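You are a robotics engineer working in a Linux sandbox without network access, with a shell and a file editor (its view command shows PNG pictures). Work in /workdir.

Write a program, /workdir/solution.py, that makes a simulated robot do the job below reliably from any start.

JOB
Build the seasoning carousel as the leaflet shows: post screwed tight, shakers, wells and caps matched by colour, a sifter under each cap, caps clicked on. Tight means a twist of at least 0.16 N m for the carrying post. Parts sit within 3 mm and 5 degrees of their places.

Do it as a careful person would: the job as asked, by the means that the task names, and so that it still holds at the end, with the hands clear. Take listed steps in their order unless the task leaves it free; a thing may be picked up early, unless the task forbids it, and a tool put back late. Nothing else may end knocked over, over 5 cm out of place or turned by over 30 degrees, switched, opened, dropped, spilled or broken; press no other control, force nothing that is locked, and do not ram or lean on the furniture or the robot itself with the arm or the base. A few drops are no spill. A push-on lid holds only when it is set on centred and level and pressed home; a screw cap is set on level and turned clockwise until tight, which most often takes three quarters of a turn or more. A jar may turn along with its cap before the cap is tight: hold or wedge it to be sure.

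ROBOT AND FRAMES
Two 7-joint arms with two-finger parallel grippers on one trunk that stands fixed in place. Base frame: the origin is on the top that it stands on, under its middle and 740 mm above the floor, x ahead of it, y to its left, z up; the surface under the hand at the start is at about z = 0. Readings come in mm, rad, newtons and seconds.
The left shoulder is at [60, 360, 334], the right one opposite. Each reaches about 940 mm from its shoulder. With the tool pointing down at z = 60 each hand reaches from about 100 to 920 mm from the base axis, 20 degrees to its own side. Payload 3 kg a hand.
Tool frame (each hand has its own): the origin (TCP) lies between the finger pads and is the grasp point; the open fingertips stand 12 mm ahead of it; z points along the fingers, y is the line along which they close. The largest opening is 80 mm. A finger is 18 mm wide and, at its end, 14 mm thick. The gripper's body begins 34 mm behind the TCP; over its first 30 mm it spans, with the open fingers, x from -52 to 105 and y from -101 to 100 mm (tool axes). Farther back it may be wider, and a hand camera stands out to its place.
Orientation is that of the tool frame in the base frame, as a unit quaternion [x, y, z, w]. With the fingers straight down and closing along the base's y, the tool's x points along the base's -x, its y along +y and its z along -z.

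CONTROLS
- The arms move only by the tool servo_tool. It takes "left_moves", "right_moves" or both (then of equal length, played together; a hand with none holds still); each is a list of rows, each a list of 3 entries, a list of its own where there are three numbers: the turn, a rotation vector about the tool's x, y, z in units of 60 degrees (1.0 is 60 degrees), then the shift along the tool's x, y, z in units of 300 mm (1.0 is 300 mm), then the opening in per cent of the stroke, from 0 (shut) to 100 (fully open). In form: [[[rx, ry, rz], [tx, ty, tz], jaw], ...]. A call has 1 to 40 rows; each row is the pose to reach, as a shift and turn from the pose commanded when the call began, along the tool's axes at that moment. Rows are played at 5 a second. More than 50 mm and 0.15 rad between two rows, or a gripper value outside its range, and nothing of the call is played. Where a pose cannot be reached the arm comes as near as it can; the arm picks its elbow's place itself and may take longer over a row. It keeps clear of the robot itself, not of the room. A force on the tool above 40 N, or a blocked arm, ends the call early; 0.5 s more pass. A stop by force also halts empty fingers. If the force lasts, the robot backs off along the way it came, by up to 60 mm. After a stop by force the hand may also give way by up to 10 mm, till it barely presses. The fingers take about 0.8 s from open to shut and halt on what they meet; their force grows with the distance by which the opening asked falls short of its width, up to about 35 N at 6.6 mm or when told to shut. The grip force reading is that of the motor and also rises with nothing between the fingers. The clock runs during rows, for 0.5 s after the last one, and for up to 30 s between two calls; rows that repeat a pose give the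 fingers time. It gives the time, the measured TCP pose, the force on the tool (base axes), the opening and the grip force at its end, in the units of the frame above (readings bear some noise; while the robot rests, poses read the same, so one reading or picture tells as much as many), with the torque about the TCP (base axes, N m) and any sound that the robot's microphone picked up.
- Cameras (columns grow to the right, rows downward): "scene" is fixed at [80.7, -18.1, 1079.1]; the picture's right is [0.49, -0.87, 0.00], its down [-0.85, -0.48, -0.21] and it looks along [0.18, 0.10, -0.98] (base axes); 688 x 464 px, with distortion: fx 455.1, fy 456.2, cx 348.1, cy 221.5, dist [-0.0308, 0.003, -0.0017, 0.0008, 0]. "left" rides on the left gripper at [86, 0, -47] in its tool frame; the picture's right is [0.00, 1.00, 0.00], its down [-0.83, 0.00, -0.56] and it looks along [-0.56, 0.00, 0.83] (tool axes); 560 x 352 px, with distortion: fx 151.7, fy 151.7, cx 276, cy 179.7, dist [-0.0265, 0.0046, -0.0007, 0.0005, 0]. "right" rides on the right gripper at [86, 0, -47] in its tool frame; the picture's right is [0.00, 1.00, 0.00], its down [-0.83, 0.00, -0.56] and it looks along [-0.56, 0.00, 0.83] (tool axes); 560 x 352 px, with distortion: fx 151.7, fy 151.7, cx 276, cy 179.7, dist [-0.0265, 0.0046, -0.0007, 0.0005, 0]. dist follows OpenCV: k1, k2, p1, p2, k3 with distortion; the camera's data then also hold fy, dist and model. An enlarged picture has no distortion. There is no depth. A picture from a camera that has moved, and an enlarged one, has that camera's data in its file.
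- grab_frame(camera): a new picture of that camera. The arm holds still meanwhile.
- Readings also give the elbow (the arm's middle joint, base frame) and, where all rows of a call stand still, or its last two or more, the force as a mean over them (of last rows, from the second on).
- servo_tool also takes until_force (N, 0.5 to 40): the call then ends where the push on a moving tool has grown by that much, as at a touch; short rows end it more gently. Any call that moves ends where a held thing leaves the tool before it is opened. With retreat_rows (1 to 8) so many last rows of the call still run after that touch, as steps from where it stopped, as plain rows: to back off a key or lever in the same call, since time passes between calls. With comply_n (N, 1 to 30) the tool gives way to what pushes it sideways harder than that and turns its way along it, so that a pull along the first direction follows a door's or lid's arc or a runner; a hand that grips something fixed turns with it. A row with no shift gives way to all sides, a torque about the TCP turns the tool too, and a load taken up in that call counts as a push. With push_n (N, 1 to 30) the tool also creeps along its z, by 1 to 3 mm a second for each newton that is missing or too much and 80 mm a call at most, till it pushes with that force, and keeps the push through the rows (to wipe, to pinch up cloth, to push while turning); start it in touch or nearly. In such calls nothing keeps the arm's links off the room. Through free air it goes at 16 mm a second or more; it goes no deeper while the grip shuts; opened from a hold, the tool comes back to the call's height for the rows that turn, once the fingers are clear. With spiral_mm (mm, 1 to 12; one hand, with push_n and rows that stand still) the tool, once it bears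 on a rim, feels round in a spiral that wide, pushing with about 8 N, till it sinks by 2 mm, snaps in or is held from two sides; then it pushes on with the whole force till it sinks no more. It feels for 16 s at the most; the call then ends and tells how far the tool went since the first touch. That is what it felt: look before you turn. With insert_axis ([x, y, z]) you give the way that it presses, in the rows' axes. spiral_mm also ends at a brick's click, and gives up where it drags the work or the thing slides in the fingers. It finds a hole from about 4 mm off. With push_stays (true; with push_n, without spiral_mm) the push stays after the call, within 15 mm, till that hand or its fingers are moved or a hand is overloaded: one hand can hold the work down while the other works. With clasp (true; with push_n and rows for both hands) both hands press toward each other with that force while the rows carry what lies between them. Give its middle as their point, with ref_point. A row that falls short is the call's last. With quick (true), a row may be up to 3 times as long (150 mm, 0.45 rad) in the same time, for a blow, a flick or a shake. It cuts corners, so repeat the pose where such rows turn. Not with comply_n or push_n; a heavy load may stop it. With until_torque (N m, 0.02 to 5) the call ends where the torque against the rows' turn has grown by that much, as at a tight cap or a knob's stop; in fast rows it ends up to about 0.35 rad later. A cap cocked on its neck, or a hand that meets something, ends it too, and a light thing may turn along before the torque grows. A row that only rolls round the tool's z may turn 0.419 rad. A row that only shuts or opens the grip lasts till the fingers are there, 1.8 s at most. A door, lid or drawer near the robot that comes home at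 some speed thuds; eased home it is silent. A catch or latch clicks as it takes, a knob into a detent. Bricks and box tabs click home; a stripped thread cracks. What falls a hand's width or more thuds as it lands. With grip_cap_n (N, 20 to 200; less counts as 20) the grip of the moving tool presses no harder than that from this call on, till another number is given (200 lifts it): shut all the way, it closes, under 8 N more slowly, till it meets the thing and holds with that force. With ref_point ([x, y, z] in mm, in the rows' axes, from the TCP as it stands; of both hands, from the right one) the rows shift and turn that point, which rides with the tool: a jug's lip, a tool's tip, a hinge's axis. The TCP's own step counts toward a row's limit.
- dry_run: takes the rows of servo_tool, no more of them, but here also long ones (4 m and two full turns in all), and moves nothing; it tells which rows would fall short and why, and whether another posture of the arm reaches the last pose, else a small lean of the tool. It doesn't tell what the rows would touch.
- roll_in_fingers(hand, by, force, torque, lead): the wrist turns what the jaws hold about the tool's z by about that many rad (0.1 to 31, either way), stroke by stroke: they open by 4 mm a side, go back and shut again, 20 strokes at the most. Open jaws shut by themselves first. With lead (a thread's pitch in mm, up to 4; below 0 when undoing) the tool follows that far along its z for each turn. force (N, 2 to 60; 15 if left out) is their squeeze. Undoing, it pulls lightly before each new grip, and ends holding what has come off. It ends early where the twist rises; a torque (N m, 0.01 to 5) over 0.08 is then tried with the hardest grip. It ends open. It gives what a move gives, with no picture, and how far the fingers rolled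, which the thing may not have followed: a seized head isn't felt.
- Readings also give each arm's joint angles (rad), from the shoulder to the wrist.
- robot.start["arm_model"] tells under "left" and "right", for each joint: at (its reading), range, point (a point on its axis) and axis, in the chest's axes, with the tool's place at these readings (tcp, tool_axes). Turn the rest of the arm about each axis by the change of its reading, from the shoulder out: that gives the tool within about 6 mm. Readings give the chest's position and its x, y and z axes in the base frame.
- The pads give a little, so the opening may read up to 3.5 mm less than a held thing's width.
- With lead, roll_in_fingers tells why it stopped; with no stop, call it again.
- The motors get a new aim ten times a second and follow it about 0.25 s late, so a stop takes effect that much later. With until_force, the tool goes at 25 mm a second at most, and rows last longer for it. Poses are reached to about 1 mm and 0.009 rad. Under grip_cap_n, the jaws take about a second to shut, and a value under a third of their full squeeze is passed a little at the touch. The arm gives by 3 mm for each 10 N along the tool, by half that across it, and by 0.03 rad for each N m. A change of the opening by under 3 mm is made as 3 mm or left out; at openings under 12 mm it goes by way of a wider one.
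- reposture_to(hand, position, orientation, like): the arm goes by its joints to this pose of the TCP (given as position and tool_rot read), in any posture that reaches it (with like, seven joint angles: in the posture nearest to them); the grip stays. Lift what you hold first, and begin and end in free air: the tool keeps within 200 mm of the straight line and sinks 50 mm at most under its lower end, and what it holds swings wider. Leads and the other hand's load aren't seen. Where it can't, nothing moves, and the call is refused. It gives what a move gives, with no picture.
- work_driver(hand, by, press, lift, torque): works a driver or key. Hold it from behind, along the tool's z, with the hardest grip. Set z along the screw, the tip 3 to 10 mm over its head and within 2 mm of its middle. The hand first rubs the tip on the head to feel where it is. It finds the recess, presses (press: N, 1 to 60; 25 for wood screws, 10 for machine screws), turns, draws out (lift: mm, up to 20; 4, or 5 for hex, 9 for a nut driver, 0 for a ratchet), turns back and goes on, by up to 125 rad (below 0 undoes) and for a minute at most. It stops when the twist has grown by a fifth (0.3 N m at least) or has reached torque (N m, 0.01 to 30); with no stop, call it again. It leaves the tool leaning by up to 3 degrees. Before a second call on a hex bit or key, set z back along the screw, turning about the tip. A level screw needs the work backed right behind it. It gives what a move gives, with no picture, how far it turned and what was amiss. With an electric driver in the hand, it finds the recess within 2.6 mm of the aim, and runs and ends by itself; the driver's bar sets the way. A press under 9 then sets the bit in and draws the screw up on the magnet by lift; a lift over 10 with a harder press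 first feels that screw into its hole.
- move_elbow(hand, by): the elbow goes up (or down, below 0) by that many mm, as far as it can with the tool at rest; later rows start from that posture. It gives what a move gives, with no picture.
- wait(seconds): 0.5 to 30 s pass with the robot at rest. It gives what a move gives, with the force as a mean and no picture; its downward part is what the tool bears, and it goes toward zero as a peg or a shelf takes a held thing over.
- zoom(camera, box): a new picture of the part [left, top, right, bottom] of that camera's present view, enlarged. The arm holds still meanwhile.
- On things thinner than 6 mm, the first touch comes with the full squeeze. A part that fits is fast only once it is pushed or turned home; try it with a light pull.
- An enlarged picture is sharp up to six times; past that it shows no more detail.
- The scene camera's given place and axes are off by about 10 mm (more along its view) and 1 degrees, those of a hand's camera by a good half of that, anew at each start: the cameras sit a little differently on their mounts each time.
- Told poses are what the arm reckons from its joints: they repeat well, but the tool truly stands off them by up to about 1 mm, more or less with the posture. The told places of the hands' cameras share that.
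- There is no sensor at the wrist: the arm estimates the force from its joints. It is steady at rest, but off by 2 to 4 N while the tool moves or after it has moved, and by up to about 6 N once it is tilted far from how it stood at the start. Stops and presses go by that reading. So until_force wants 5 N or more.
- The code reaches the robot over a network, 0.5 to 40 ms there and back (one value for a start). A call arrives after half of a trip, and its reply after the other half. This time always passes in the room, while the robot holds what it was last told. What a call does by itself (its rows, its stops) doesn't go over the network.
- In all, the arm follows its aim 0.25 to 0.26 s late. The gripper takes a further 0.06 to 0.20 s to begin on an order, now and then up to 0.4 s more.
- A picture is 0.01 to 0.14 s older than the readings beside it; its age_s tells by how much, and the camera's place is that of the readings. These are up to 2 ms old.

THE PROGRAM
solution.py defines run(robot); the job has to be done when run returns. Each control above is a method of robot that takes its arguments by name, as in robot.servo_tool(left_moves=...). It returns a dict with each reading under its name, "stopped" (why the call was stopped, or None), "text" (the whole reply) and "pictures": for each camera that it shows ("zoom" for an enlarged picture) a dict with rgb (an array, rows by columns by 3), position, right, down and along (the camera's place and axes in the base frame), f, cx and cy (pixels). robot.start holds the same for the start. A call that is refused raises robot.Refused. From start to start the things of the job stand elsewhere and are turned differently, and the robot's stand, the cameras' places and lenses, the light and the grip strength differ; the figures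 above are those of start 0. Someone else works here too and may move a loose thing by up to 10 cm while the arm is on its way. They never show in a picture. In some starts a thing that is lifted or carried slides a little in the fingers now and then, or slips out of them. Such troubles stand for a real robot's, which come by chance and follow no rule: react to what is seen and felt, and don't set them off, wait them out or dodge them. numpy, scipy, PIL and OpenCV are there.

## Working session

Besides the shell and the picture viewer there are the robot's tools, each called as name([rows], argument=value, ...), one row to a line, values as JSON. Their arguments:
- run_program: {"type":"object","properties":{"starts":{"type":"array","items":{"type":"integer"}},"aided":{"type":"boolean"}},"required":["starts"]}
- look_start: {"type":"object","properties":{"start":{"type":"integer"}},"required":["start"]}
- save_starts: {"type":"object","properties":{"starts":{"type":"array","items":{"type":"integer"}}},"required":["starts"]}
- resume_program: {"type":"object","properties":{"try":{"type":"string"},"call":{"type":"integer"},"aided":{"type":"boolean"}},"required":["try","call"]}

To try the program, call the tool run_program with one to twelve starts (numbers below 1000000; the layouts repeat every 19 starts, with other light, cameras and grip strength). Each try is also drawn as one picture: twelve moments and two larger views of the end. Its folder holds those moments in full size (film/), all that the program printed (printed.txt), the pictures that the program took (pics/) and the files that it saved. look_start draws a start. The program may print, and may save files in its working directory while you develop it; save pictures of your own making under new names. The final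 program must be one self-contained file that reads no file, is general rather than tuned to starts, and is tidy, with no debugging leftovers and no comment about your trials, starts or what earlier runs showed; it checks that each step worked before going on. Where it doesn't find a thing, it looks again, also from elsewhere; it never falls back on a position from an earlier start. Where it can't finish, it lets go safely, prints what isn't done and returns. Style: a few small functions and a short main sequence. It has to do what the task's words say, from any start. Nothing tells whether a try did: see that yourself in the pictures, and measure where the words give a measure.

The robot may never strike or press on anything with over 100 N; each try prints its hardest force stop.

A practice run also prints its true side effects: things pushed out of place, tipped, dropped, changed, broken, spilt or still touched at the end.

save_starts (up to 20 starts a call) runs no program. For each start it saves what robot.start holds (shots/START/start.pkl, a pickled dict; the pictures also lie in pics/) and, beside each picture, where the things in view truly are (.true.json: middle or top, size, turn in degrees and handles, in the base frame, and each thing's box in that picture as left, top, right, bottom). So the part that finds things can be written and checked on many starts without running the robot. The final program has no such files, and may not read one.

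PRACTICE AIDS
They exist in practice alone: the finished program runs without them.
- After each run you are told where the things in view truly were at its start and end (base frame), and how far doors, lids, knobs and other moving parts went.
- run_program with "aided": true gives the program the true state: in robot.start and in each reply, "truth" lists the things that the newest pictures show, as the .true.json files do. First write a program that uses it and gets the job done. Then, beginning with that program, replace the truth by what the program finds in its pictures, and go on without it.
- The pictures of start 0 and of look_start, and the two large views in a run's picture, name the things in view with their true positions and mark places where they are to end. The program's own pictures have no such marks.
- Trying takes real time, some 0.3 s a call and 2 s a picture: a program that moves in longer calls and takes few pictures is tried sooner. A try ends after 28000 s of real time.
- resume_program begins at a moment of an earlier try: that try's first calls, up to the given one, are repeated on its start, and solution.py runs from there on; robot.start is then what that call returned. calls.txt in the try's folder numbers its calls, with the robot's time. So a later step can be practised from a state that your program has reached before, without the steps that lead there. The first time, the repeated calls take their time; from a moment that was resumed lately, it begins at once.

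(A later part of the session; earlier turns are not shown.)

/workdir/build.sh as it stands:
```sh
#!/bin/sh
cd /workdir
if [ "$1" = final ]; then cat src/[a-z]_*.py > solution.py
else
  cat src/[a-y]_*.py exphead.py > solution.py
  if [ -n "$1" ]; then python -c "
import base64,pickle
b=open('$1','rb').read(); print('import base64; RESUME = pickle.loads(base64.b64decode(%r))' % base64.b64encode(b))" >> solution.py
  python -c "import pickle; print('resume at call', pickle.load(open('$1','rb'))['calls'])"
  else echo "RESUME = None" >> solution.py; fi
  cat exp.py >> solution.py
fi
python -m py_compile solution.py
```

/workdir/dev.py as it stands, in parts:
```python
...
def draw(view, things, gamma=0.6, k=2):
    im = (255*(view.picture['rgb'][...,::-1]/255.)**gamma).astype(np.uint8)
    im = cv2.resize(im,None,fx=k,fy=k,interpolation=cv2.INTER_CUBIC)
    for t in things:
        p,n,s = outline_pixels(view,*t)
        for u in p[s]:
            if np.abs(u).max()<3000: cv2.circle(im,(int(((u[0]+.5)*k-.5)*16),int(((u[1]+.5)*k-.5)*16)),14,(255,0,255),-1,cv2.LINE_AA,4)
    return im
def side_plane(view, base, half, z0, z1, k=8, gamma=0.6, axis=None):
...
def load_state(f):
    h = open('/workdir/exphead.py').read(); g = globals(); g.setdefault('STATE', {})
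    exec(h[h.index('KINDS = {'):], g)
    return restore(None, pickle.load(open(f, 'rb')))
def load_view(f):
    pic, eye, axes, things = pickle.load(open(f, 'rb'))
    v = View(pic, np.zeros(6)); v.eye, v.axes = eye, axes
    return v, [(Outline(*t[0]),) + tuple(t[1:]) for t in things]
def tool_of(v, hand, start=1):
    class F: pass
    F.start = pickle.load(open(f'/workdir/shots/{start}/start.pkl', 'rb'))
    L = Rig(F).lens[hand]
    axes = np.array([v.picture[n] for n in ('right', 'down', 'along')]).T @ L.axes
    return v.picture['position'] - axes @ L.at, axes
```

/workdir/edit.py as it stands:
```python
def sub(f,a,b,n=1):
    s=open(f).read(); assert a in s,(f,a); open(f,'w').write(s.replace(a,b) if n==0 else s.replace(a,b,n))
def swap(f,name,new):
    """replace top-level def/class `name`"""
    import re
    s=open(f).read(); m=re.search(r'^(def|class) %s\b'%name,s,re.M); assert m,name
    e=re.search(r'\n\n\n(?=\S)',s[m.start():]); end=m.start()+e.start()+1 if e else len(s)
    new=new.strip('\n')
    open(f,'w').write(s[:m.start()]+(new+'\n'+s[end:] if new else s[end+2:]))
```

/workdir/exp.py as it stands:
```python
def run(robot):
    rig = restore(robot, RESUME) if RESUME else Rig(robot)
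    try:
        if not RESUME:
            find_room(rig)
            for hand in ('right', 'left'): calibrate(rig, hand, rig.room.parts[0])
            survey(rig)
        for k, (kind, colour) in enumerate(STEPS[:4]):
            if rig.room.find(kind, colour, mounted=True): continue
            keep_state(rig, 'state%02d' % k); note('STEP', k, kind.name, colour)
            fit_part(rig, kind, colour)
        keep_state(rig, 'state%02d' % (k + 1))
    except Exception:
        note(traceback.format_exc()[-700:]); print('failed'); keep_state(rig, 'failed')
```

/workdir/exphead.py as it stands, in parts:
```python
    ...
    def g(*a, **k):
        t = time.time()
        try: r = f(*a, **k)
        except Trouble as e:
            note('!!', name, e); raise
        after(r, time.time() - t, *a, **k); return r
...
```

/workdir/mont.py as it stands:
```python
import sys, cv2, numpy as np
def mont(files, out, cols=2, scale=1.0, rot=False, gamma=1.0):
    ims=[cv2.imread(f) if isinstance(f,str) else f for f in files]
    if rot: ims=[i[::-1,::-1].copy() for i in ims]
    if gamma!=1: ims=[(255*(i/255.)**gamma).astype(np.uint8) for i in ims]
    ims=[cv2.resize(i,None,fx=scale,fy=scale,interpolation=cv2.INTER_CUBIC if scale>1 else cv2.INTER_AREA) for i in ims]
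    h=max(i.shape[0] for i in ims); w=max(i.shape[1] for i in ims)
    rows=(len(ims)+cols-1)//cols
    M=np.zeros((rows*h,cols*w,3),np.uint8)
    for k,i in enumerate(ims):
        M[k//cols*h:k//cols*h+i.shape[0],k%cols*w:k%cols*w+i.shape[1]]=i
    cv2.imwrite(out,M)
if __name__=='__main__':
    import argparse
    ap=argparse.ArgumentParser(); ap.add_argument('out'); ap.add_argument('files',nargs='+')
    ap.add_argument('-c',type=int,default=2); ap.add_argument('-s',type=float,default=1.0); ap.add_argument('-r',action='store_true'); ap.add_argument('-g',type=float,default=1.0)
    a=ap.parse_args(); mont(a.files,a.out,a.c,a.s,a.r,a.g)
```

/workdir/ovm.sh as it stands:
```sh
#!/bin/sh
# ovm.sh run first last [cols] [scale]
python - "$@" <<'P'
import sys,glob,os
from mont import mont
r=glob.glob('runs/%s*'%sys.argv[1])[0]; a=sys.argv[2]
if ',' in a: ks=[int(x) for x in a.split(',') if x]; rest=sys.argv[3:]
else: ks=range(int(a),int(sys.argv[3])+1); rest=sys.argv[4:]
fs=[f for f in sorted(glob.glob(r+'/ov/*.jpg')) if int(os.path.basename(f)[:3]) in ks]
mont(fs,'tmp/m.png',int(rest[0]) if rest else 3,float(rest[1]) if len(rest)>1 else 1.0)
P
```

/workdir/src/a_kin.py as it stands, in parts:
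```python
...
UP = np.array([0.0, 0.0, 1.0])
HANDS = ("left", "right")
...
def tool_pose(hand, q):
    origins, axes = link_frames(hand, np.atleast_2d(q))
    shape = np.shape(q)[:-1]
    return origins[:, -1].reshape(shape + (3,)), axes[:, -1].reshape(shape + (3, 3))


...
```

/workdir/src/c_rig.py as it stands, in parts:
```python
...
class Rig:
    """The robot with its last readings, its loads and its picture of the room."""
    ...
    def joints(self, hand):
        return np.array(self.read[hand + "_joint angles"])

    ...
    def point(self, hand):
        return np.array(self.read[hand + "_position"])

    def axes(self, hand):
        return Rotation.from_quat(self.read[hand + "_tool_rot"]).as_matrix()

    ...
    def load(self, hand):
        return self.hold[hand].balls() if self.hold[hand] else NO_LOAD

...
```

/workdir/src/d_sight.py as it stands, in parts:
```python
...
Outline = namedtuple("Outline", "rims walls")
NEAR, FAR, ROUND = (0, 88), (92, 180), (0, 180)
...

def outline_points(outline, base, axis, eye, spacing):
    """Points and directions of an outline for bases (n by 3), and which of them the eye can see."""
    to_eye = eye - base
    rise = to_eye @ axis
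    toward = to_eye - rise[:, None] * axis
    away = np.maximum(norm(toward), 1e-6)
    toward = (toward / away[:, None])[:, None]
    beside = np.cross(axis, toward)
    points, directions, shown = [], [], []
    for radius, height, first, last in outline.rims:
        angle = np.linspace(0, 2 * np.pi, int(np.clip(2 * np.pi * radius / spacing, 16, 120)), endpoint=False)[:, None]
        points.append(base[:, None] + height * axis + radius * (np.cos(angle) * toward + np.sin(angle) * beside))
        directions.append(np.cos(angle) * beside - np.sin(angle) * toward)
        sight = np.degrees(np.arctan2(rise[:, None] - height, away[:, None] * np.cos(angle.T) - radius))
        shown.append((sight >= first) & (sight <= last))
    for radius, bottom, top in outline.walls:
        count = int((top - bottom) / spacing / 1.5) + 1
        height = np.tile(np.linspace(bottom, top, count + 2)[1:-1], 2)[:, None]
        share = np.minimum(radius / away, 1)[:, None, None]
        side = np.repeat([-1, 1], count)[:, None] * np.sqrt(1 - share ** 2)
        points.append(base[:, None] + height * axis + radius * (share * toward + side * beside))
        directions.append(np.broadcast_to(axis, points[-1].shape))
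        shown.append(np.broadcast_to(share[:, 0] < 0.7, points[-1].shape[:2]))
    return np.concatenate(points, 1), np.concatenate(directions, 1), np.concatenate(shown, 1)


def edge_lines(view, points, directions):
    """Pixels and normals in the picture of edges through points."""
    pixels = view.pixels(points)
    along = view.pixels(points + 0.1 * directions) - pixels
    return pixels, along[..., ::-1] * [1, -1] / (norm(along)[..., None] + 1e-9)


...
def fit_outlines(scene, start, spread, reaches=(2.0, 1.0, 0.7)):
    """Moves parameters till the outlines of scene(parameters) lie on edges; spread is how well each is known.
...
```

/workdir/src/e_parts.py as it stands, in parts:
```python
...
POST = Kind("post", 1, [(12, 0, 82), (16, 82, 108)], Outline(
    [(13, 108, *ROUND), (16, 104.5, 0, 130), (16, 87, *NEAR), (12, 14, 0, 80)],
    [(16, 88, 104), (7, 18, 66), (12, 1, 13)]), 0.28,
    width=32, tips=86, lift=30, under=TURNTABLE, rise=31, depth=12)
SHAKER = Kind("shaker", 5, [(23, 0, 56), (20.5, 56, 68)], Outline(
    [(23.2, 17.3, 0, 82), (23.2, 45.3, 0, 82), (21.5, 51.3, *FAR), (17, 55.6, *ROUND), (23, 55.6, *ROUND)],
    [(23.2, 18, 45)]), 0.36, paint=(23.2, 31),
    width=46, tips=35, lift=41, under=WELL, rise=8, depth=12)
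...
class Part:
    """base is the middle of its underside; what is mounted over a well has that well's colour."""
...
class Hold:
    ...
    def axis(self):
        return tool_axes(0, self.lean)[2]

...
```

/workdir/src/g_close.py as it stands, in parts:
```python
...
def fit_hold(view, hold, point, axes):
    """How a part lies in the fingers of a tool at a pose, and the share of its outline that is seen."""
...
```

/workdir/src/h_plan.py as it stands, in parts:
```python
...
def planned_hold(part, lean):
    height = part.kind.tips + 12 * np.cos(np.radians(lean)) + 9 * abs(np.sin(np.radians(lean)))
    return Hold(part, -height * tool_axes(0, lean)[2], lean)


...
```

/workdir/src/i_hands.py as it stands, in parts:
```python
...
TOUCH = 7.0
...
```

View /workdir/tmp/m.png

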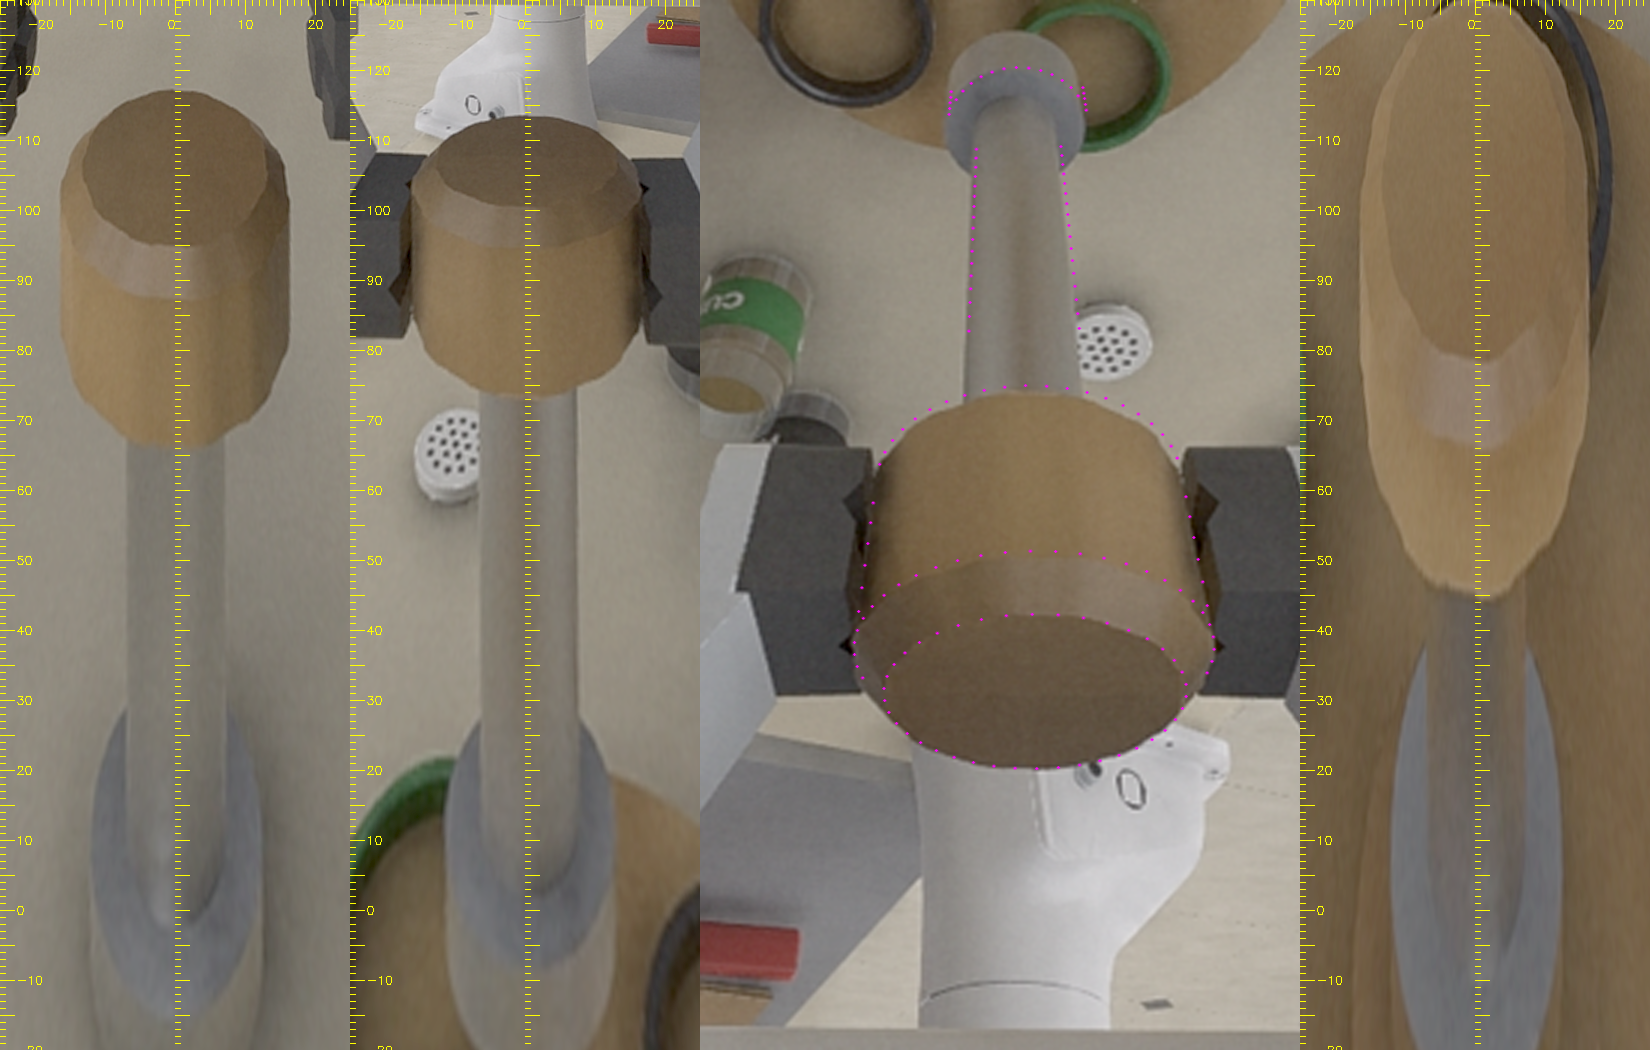

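```bash
cd /workdir && cat > tmp/t2.py <<'E'
exec(open('dev.py').read())
V=[]
for f in ['006_post','007_post','010_post']:
    v,t=load_view(f'runs/017_start1/ov/{f}.pkl'); V.append((v,t[0][1]*[1,1,0]+[0,0,56*(f=='010_post')]))
v,t=load_view('runs/017_start1/ov/009_hold_post.pkl'); point,axes=tool_of(v,'right')
h=planned_hold(Part(POST,np.zeros(3)),0); V.append((v,point+axes@h.base))
names='rtop ztop r1 z1 r0 z0 rshaft rc zc rb'.split()
def O(g): return Outline([(g[0],g[1],*ROUND),(g[2],g[3],0,130),(g[4],g[5],*NEAR),(g[7],g[8],0,80),(g[9],0,0,70)],[((g[2]+g[4])/2,90,102),(g[6],22,62),(g[7],1,13)])
def scene(p): return [(v,O(p),b+p[10+3*k:13+3*k],UP) for k,(v,b) in enumerate(V)]
p0=np.r_[13,108,16,104.5,15.5,87,7,12,14,12,np.zeros(12)]
p,q=fit_outlines(scene,p0,[1,.3,1,1,1,1,.5,.5,1,.5]+[1,1,.2]*3+[.5,.5,.5],(1.2,1,.6,.5,.4)); print(dict(zip(names,p.round(2))),p[10:].reshape(-1,3),q)
mont([draw(t[0],[t[1:]],k=2)[:,300:820] for t in scene(p)],'tmp/m.png',4)
E
python tmp/t2.py
```

```text
Traceback (most recent call last):
  File "/workdir/tmp/t2.py", line 11, in <module>
    p,q=fit_outlines(scene,p0,[1,.3,1,1,1,1,.5,.5,1,.5]+[1,1,.2]*3+[.5,.5,.5],(1.2,1,.6,.5,.4)); print(dict(zip(names,p.round(2))),p[10:].reshape(-1,3),q)
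        ~~~~~~~~~~~~^^^^^^^^^^^^^^^^^^^^^^^^^^^^^^^^^^^^^^^^^^^^^^^^^^^^^^^^^^^^^^^^^^^^^^^^^^^
  File "/workdir/src/d_sight.py", line 146, in fit_outlines
    slope = np.stack([(misses(values + 0.01 * step) - miss) / 0.01 for step in np.diag(spread)], 1)
                       ~~~~~~^^^^^^^^^^^^^^^^^^^^^^
  File "/workdir/src/d_sight.py", line 135, in misses
    return np.concatenate([((pixels - edge) * normals).sum(1) / scale
                             ~~~~~~~^~~~~~
ValueError: operands could not be broadcast together with shapes (262,2) (261,2) 
```

View /workdir/tmp/m.png

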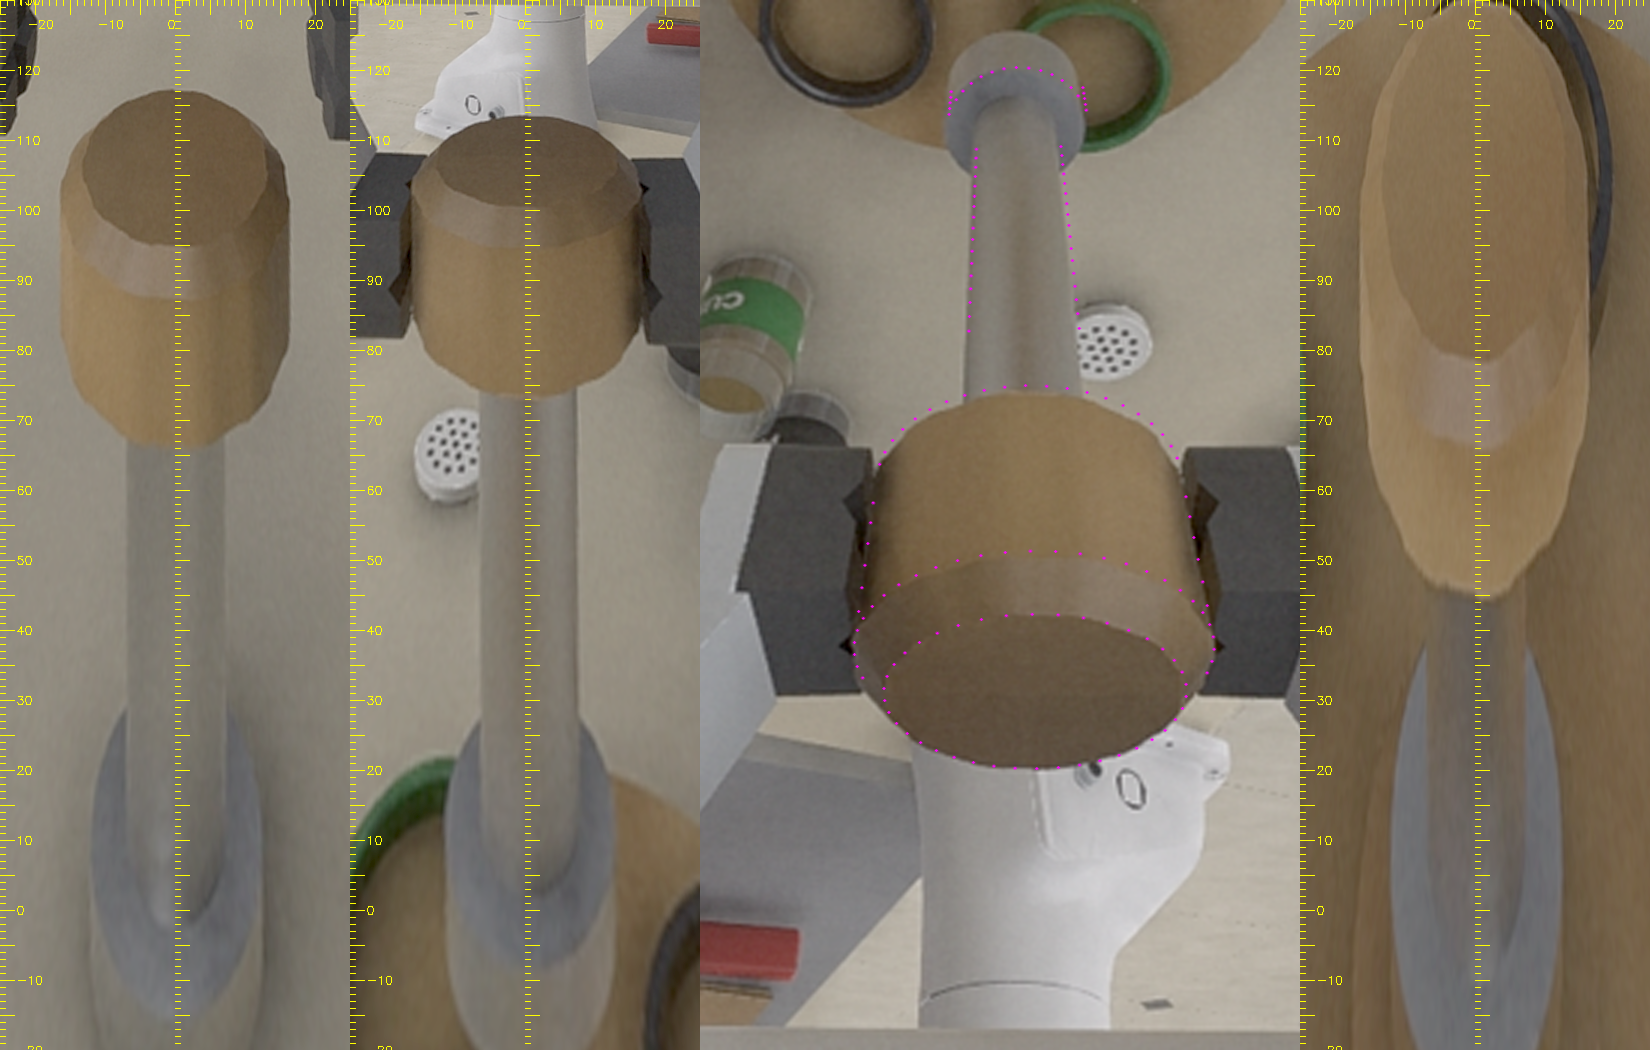

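```bash
cd /workdir && cat >> dev.py <<'E'
def fixed_counts():
    import inspect, re
    s = open('/workdir/src/d_sight.py').read(); s = s[s.index('def outline_points'):s.index('def edge_lines')]
    s = s.replace('int(np.clip(2 * np.pi * radius / spacing, 16, 120))', '60').replace('int((top - bottom) / spacing / 1.5) + 1', '8')
    exec(s, globals())
E
sed -i '1a fixed_counts()' tmp/t2.py; python tmp/t2.py
```

```text
{'rtop': np.float64(12.95), 'ztop': np.float64(107.94), 'r1': np.float64(16.0), 'z1': np.float64(104.78), 'r0': np.float64(15.87), 'z0': np.float64(87.64), 'rshaft': np.float64(7.0), 'rc': np.float64(12.09), 'zc': np.float64(13.86), 'rb': np.float64(12.04)} [[-0.01 -0.21 -0.01]
 [-0.1  -0.36 -0.  ]
 [-0.01 -0.25 -0.  ]
 [ 0.13  0.14  0.07]] 0.4981583760764289
```

```bash
cd /workdir && python - <<'E'
from edit import *
f='src/e_parts.py'
sub(f,"[(13, 108, *ROUND), (16, 104.5, 0, 130), (16, 87, *NEAR), (12, 14, 0, 80)],\n    [(16, 88, 104),","[(13, 108, *ROUND), (16, 104.8, 0, 130), (15.9, 87.7, *NEAR), (12, 14, 0, 80), (12, 0, 0, 70)],\n    [(16, 89, 104),")
E
cat > tmp/t2.py <<'E'
exec(open('dev.py').read())
v,t=load_view('runs/017_start1/ov/009_hold_post.pkl'); point,axes=tool_of(v,'right')
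h=planned_hold(Part(POST,np.zeros(3)),0); t0=time.time(); g,q=fit_hold(v,h,point,axes); print(g.base-h.base,g.lean,q,time.time()-t0)
fixed_counts()
V=[]
for f in ['011_blue_shaker','012_blue_shaker','015_blue_shaker']:
    v,t=load_view(f'runs/017_start1/ov/{f}.pkl'); V.append((v,t[0][1]*[1,1,0]+[0,0,33*(f[:3]=='015')]))
v,t=load_view('runs/017_start1/ov/014_hold_blue_shaker.pkl'); point,axes=tool_of(v,'left')
h=planned_hold(Part(SHAKER,np.zeros(3)),0); V.append((v,t[0][1]))
ims=[side_plane(v,b,30,-20,100,k=7) for v,b in V]
cv2.imwrite('tmp/m.png',np.hstack(ims))
E
python tmp/t2.py
```

```text
[-0.33 -0.1   0.1 ] 0.2325635586412546 0.42073677420950173 0.29494667053222656
```

View /workdir/tmp/m.png

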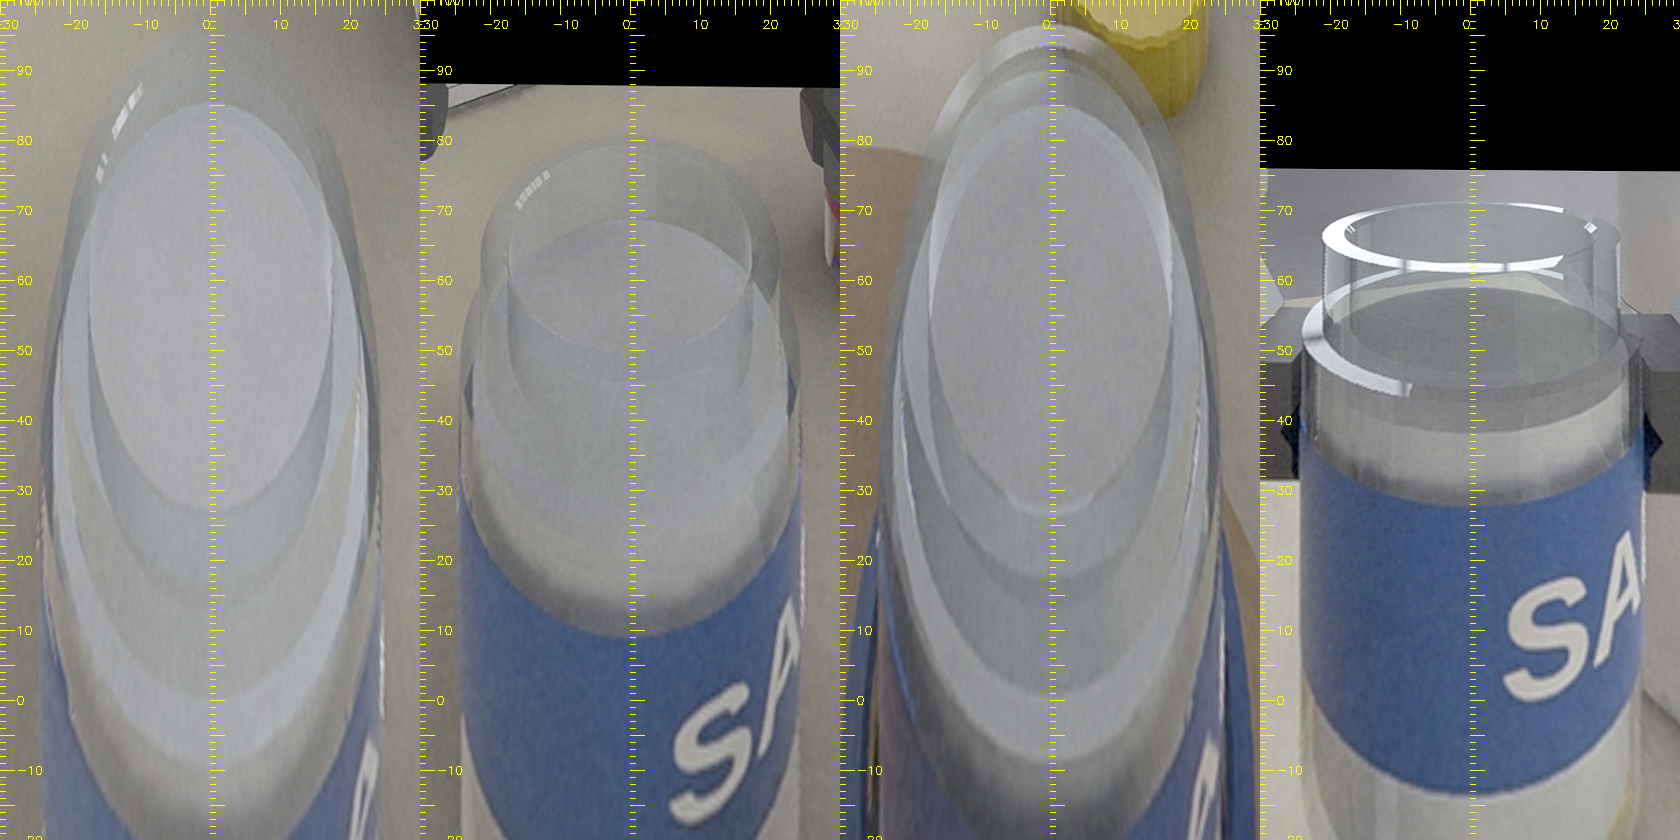

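```bash
cd /workdir && head -2 runs/017_start1/calls.txt; tail -2 runs/017_start1/calls.txt; sed -i 's/STEPS\[:4\]/STEPS[:14]/' exp.py; ./build.sh runs/017_start1/state04.pkl
```

```text
1 1.4 s reposture_to
2 2.8 s reposture_to
266 496.9 s wait
267 497.0 s zoom
resume at call 267
```

resume_program(try="017_start1", call=267)

```text
start 1: the program ran to its end; ended at 632 s after 99 calls; force stops 0; side effects: sc cumin is still touched; picture: runs/018_start1/film.png
truly, at the start (base frame, mm): thrust bearing middle [301.0, -636.0, 5.0], turned -70.0 degrees; turntable middle [380.0, -425.0, 15.0], turned -70.0 degrees; salt shaker middle [406.0, 31.0, 34.0], turned -76.0 degrees; sifter middle [300.0, -86.0, 8.0], turned -66.0 degrees; sugar shaker middle [361.0, 238.0, 34.0], turned -125.0 degrees; sifter middle [178.0, -30.0, 8.0], turned -106.0 degrees; chilli shaker middle [402.0, -73.0, 34.0], turned -110.0 degrees; sifter middle [133.0, 64.0, 8.0], turned -81.0 degrees; pepper shaker middle [286.0, 82.0, 34.0], turned -97.0 degrees; sifter middle [287.0, 151.0, 8.0], turned -94.0 degrees; cumin shaker middle [328.0, 8.0, 34.0], turned -117.0 degrees; sifter middle [152.0, 190.0, 8.0], turned -68.0 degrees; carrying post middle [372.0, -633.0, 54.0], turned -79.0 degrees; shaker cap middle [157.0, -567.0, 11.0], turned -90.0 degrees; shaker cap middle [181.0, -323.0, 11.0], turned -111.0 degrees; shaker cap middle [211.0, -417.0, 11.0], turned -114.0 degrees
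truly, at the end (base frame, mm): thrust bearing middle [299.0, -210.0, 21.0], turned 19.0 degrees; turntable middle [299.0, -210.0, 40.0], turned -66.0 degrees; salt shaker middle [237.0, -237.0, 67.0], turned -148.0 degrees; sifter middle [421.0, 150.0, 8.0], turned -51.0 degrees; sugar shaker middle [305.0, -276.0, 67.0], turned -135.0 degrees; sifter middle [178.0, -30.0, 8.0], turned -106.0 degrees; chilli shaker middle [364.0, -224.0, 67.0], turned -84.0 degrees; sifter middle [133.0, 64.0, 8.0], turned -81.0 degrees; pepper shaker middle [333.0, -152.0, 67.0], turned -127.0 degrees; sifter middle [287.0, 151.0, 8.0], turned -94.0 degrees; cumin shaker middle [245.0, -144.0, 181.0], turned -124.0 degrees; sifter middle [152.0, 190.0, 8.0], turned -68.0 degrees; carrying post middle [299.0, -210.0, 110.0], turned -157.0 degrees; shaker cap middle [157.0, -567.0, 11.0], turned -90.0 degrees; shaker cap middle [181.0, -323.0, 11.0], turned -111.0 degrees; shaker cap middle [211.0, -417.0, 11.0], turned -114.0 degrees
failed
```

```bash
cd /workdir; cat > lg.sh <<'E'
#!/bin/sh
cat runs/$1*/log.txt | sed 's/np.float64//g; s/the force on the tool changed by as much as was asked; the commanded pose now lies on the row.s line, as far along as the tool got/TOUCH/; s/  */ /g' | cut -c1-${2:-300} | grep -v "^ *[~^]"
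E
chmod +x lg.sh; ./lg.sh 018; ./ovm.sh 018 15 30 3
```

```text
 267 0 STEP 4 shaker yellow
 267 0 PLAN yellow shaker [358. 236. 0.] -> [ 308.2 -277. 33. ] ('left', 15, (1.5)) 4.0s
 271 506 locate yellow shaker [362.24 238.78 0.06] moved [4.24 2.78 0.06] q 0.71 #1
 274 508 locate yellow shaker [362.25 238.76 0.39] moved [ 0.01 -0.02 0.39] q 0.72 #2
 283 522 spin 0.0
 283 522 locate yellow well [ 309.61 -275.25 25.04] moved [1.41 1.75 0.04] q 0.31 #3
 285 523 hold yellow shaker dxyz,dlean [-3.38 1.25 -1.79 8.49] w 45.2 q 0.28 #4
 289 529 servo_tool left {'until_force': 7.0} [ 311.8 -278.3 82.8] F [0.6 1.2 2.3] T [-0.04 -0.08 -0.09] w 45.2 stopped in row 10 (left hand): TOUCH
 289 529 lower short 1.7 [ 311.8 -278.3 82.8]
 294 535 locate yellow shaker [ 305.35 -274.82 32.96] moved [-4.26 0.43 -0.04] q 0.86 #5
 294 535 STEP 5 shaker red
 294 535 PLAN red shaker [402. -73. 0.] -> [ 365.33 -222.78 33. ] ('left', -15, (0.7)) 3.1s
 301 547 locate red shaker [402.44 -71.97 0.18] moved [0.44 1.03 0.18] q 0.82 #6
 304 550 locate red shaker [402.48 -71.86 0.38] moved [0.04 0.11 0.38] q 0.75 #7
 312 560 spin -1.5
 312 560 locate red well [ 365.22 -222.92 24.98] moved [ 0.24 1.58 -0.02] q 0.87 #8
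 314 561 hold red shaker dxyz,dlean [ 6.07 0.5 3.89 -14.92] w 45.9 q 0.32 #9
 318 568 servo_tool left {'until_force': 7.0} [ 373.8 -217.9 85.2] F [3.9 0.1 2.8] T [ 0.08 -0.05 -0.43] w 45.9 stopped in row 10 (left hand): TOUCH
 318 568 lower short -1.5 [ 373.8 -217.9 85.2]
 323 574 locate red shaker [ 363.88 -222.73 33.29] moved [-1.34 0.19 0.29] q 0.74 #10
 323 574 STEP 6 shaker black
 323 574 PLAN black shaker [285. 83. 0.] -> [ 332.95 -152.54 33. ] ('left', 0, (1.2)) 2.0s
 327 580 locate black shaker [286.4 83.69 0.08] moved [1.4 0.69 0.08] q 0.72 #11
 330 583 locate black shaker [286.02 83.69 0.42] moved [-0.38 -0. 0.42] q 0.72 #12
 338 593 spin 0.0
 338 593 locate black well [ 332.73 -150.4 25.01] moved [-0.22 2.14 0.01] q 0.60 #13
 340 594 hold black shaker dxyz,dlean [-0.71 -0.59 -0.94 0.05] w 45.9 q 0.48 #14
 344 602 servo_tool left {'until_force': 7.0} [ 332.3 -151.4 79.7] F [-0.6 -0.6 2.8] T [ 0.03 -0.02 -0.15] w 45.9 stopped in row 10 (left hand): TOUCH
 344 602 lower short 0.6 [ 332.3 -151.4 79.7]
 349 607 locate black shaker [ 333.02 -150.96 33.1 ] moved [ 0.29 -0.55 0.1 ] q 0.72 #15
 349 607 STEP 7 shaker green
 349 607 PLAN green shaker [328. 9. 0.] -> [ 254.62 -160.78 33. ] ('left', -15, (1.2)) 3.1s
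 355 619 locate green shaker [329.14 8.94 0.15] moved [ 1.14 -0.06 0.15] q 0.71 #16
 358 621 locate green shaker [328.95 8.91 0.56] moved [-0.19 -0.04 0.56] q 0.68 #17
 366 632 spin 144.0
 366 632 !! locate green well [ 306.71 -276.91 25. ] the green well is not where it was #18
 366 632 call last):
 File "solution.py", line 1357, in run
 fit_part(rig, kind, colour)
 File "solution.py", line 1268, in fit_part
 mount(rig, part, colour, move)
 File "solution.py", line 1223, in mount
 look_at_seat(rig, hand, under)
 File "solution.py", line 1010, in look_at_seat
 return locate(view, under, 4.5)
 File "solution.py", line 1316, in locate
 try: r = _locate(view, part, *a, **k)
 File "solution.py", line 927, in locate
 raise Lost(f"the {part} is not where it was")
<run_path>.Lost: the green well is not where it was
```

View /workdir/tmp/m.png

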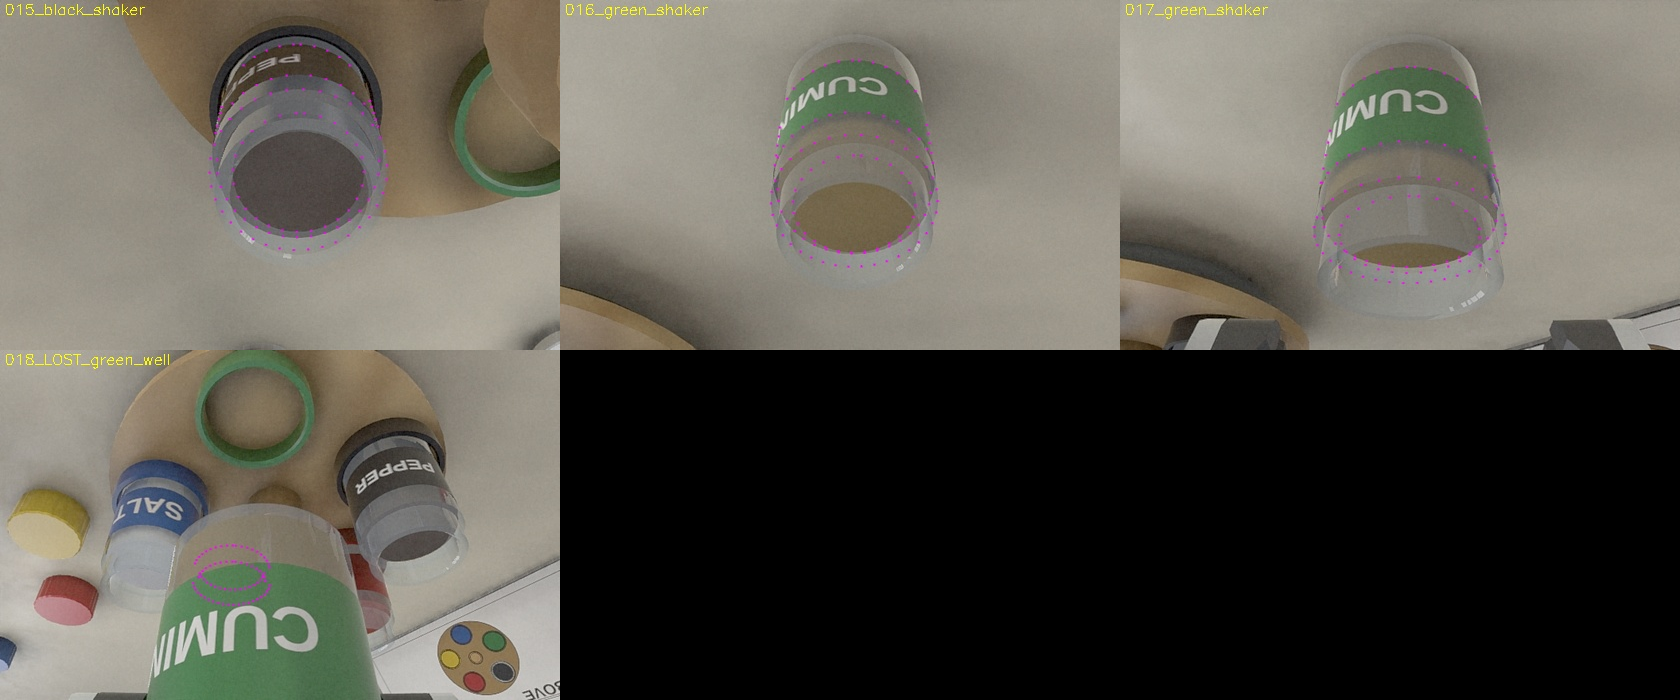

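```bash
cd /workdir && cat > tmp/t2.py <<'E'
exec(open('dev.py').read())
ims=[]
for f,lean in [('004_hold_yellow_shaker',15),('009_hold_red_shaker',-15),('014_hold_black_shaker',0)]:
    v,t=load_view(f'runs/018_start1/ov/{f}.pkl'); point,axes=tool_of(v,'left')
    h=planned_hold(Part(SHAKER,np.zeros(3)),lean)
    ims+=[draw(v,t,k=1.5), draw(v,[(SHAKER.outline,point+axes@h.base,axes@h.axis())],k=1.5)]
mont(ims,'tmp/m.png',2)
E
python tmp/t2.py
```

```text
(no output)
```

View /workdir/tmp/m.png

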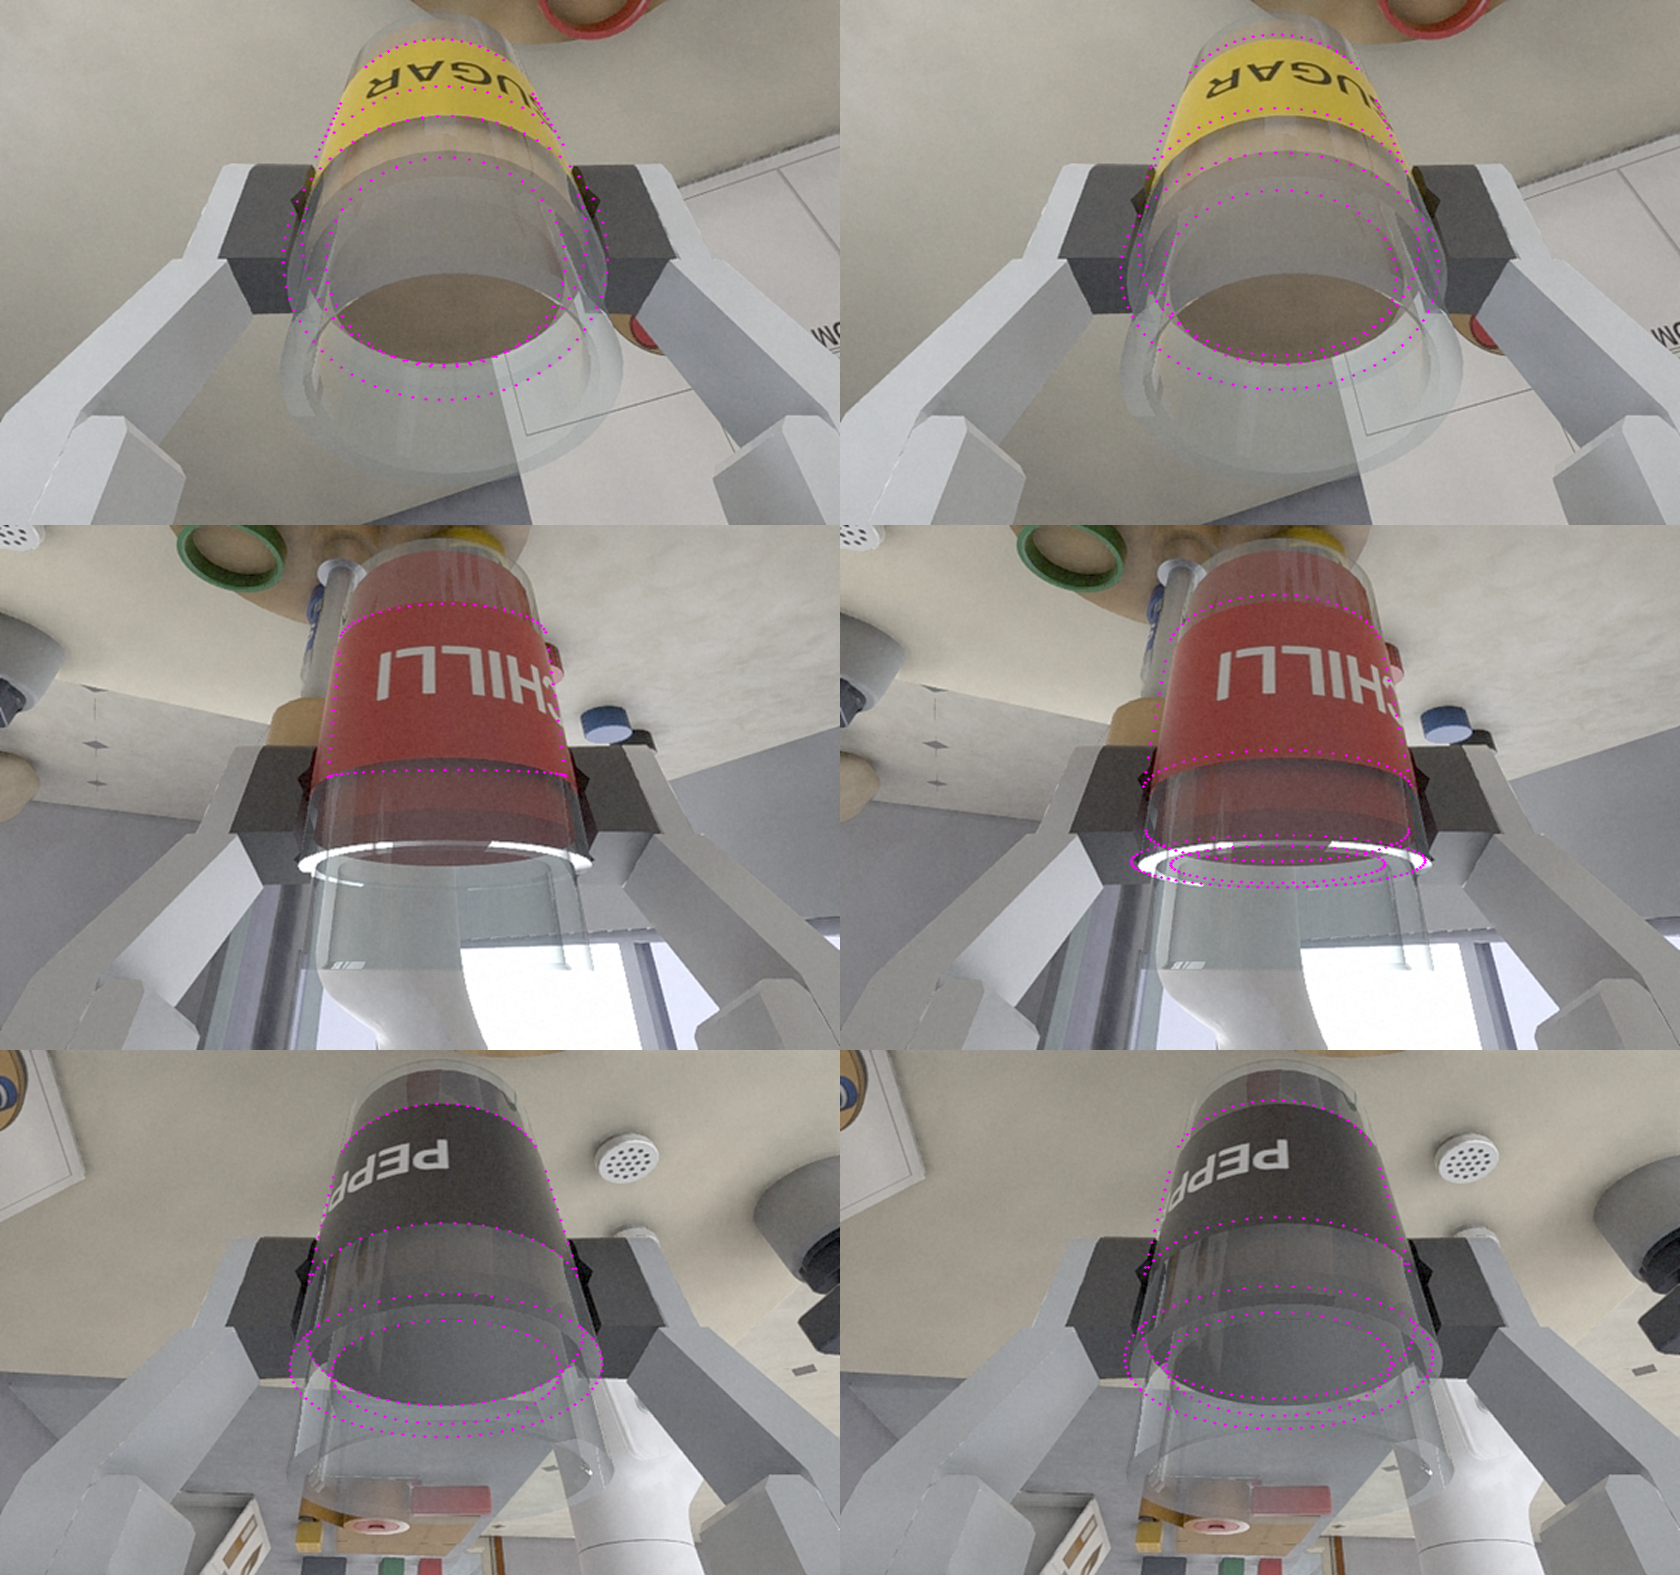

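```bash
cd /workdir && cat > tmp/t2.py <<'E'
exec(open('dev.py').read())
rig=load_state('runs/018_start1/failed.pkl')
v,t=load_view(glob.glob('runs/018_start1/ov/018*.pkl')[0]); point,axes=tool_of(v,'left')
print(point, rig.point('left'), (point-rig.point('left'))@axes, np.degrees(Rotation.from_matrix(axes.T@rig.axes('left')).as_rotvec()))
print(rig.lens['left'], rig.read['left_position'], rig.read['left_tool_rot'], v.picture['position'], rig.mount)
print({k:v for k,v in v.picture.items() if k!='rgb'})
print(rig.read['text'])
E
python tmp/t2.py
```

```text
[ 244.44 -142.78  195.01] [ 245.  -143.8  195.1] [ 1.15  0.03 -0.22] [ 0.07 -0.02 -0.09]
Lens(at=array([ 85.4,   1. , -47.4]), axes=array([[ 0.  ,  1.  ,  0.  ],
       [-0.83,  0.  , -0.56],
       [-0.56, -0.  ,  0.83]]), focal=151.7, centre=array([276. , 179.7]), size=(560, 352)) [245.0, -143.8, 195.1] [0.493, 0.86, -0.066, 0.114] [197.5 -60.4 218.5] {'left': array([-2.66,  5.11, 13.78,  0.  ,  0.  , -0.  ]), 'right': array([-3.05,  4.93, -0.12, -0.  ,  0.01,  0.  ])}
{'position': array([197.5, -60.4, 218.5]), 'right': array([ 0.86,  0.5 , -0.  ]), 'down': array([ 0.33, -0.56,  0.76]), 'along': array([ 0.38, -0.66, -0.65]), 'f': 397.2, 'cx': 248.0, 'cy': 206.0, 'age_s': 0.027}
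2.62 times; it has an f, cx and cy of its own
```

```bash
cd /workdir && cat > tmp/t2.py <<'E'
exec(open('dev.py').read())
A=[];B=[];C=[]
for n in range(19):
    class F: start=pickle.load(open(f'shots/{n}/start.pkl','rb'))
    rig=Rig(F)
    for h in HANDS:
        p,ax=tool_pose(h,rig.joints(h)); cam=F.start['pictures'][h]['position']
        A.append(rig.lens[h].at); B.append((cam-p)@ax); C.append((rig.point(h)-p)@ax)
for X in A,B,C: X=np.array(X); print(X.mean(0),X.std(0)); print(X[:6])
print(F.start['text'][:1500])
E
python tmp/t2.py; cat start0/pics/000_left.json
```

```text
[ 85.84   0.02 -47.09] [0.82 0.72 0.24]
[[ 84.3    0.21 -47.3 ]
 [ 86.11   0.43 -46.77]
 [ 85.4    1.   -47.4 ]
 [ 86.5    0.07 -47.1 ]
 [ 84.8   -1.   -47.2 ]
 [ 85.4    0.3  -46.7 ]]
[ 85.75  -0.03 -47.24] [0.86 0.72 0.33]
[[ 83.92   0.13 -47.7 ]
 [ 85.86   0.19 -47.36]
 [ 85.57   1.01 -46.99]
 [ 86.56  -0.2  -46.89]
 [ 84.83  -0.76 -46.81]
 [ 85.51   0.63 -46.62]]
[-0.1  -0.08 -0.17] [0.28 0.36 0.34]
[[-0.49 -0.08 -0.59]
 [-0.33 -0.19 -0.73]
 [ 0.18  0.    0.43]
 [ 0.11 -0.18  0.3 ]
 [ 0.08  0.31  0.48]
 [ 0.18  0.23  0.2 ]]
time_s: 0.0
left_position: [465.6, 381.6, 337.4]
left_tool_rot: [0.001, 1.0, 0.0, 0.0]
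left_ft_force: [0.0, 0.0, 0.0]
left_ft_torque: [0.0, 0.0, 0.0]
left_width: 80.0
left_gripper_force: 0.0
left_joint angles: [-0.059, -0.436, 0.007, 2.505, 0.002, 1.073, -0.056]
left_elbow: [1.8, 355.9, 655.0]
right_position: [568.5, -24.9, 276.5]
right_tool_rot: [0.001, 1.0, 0.0, 0.0]
right_ft_force: [0.0, 0.0, 0.0]
right_ft_torque: [0.0, 0.0, 0.0]
right_width: 80.0
right_gripper_force: 0.0
right_joint angles: [0.496, 0.236, 0.093, 1.909, -0.026, 0.998, 0.6]
right_elbow: [191.1, -279.9, 622.1]
chest position: [0.1, -0.1, 333.9]
chest axes: [[1.0, -0.0004, 0.0], [0.0004, 1.0, 0.0], [0.0, 0.0, 1.0]]
{"position": [435.6, 425.3, 290.2], "right": [0.0006, 1.0, -0.002], "down": [0.8274, 0.0007, 0.5615], "along": [0.5615, -0.002, -0.8274], "f": 151.7, "cx": 276.0, "cy": 179.7, "fy": 151.7, "dist": [-0.0265, 0.0046, -0.0007, 0.0005, 0], "model": "radial", "age_s": 0.025}
```

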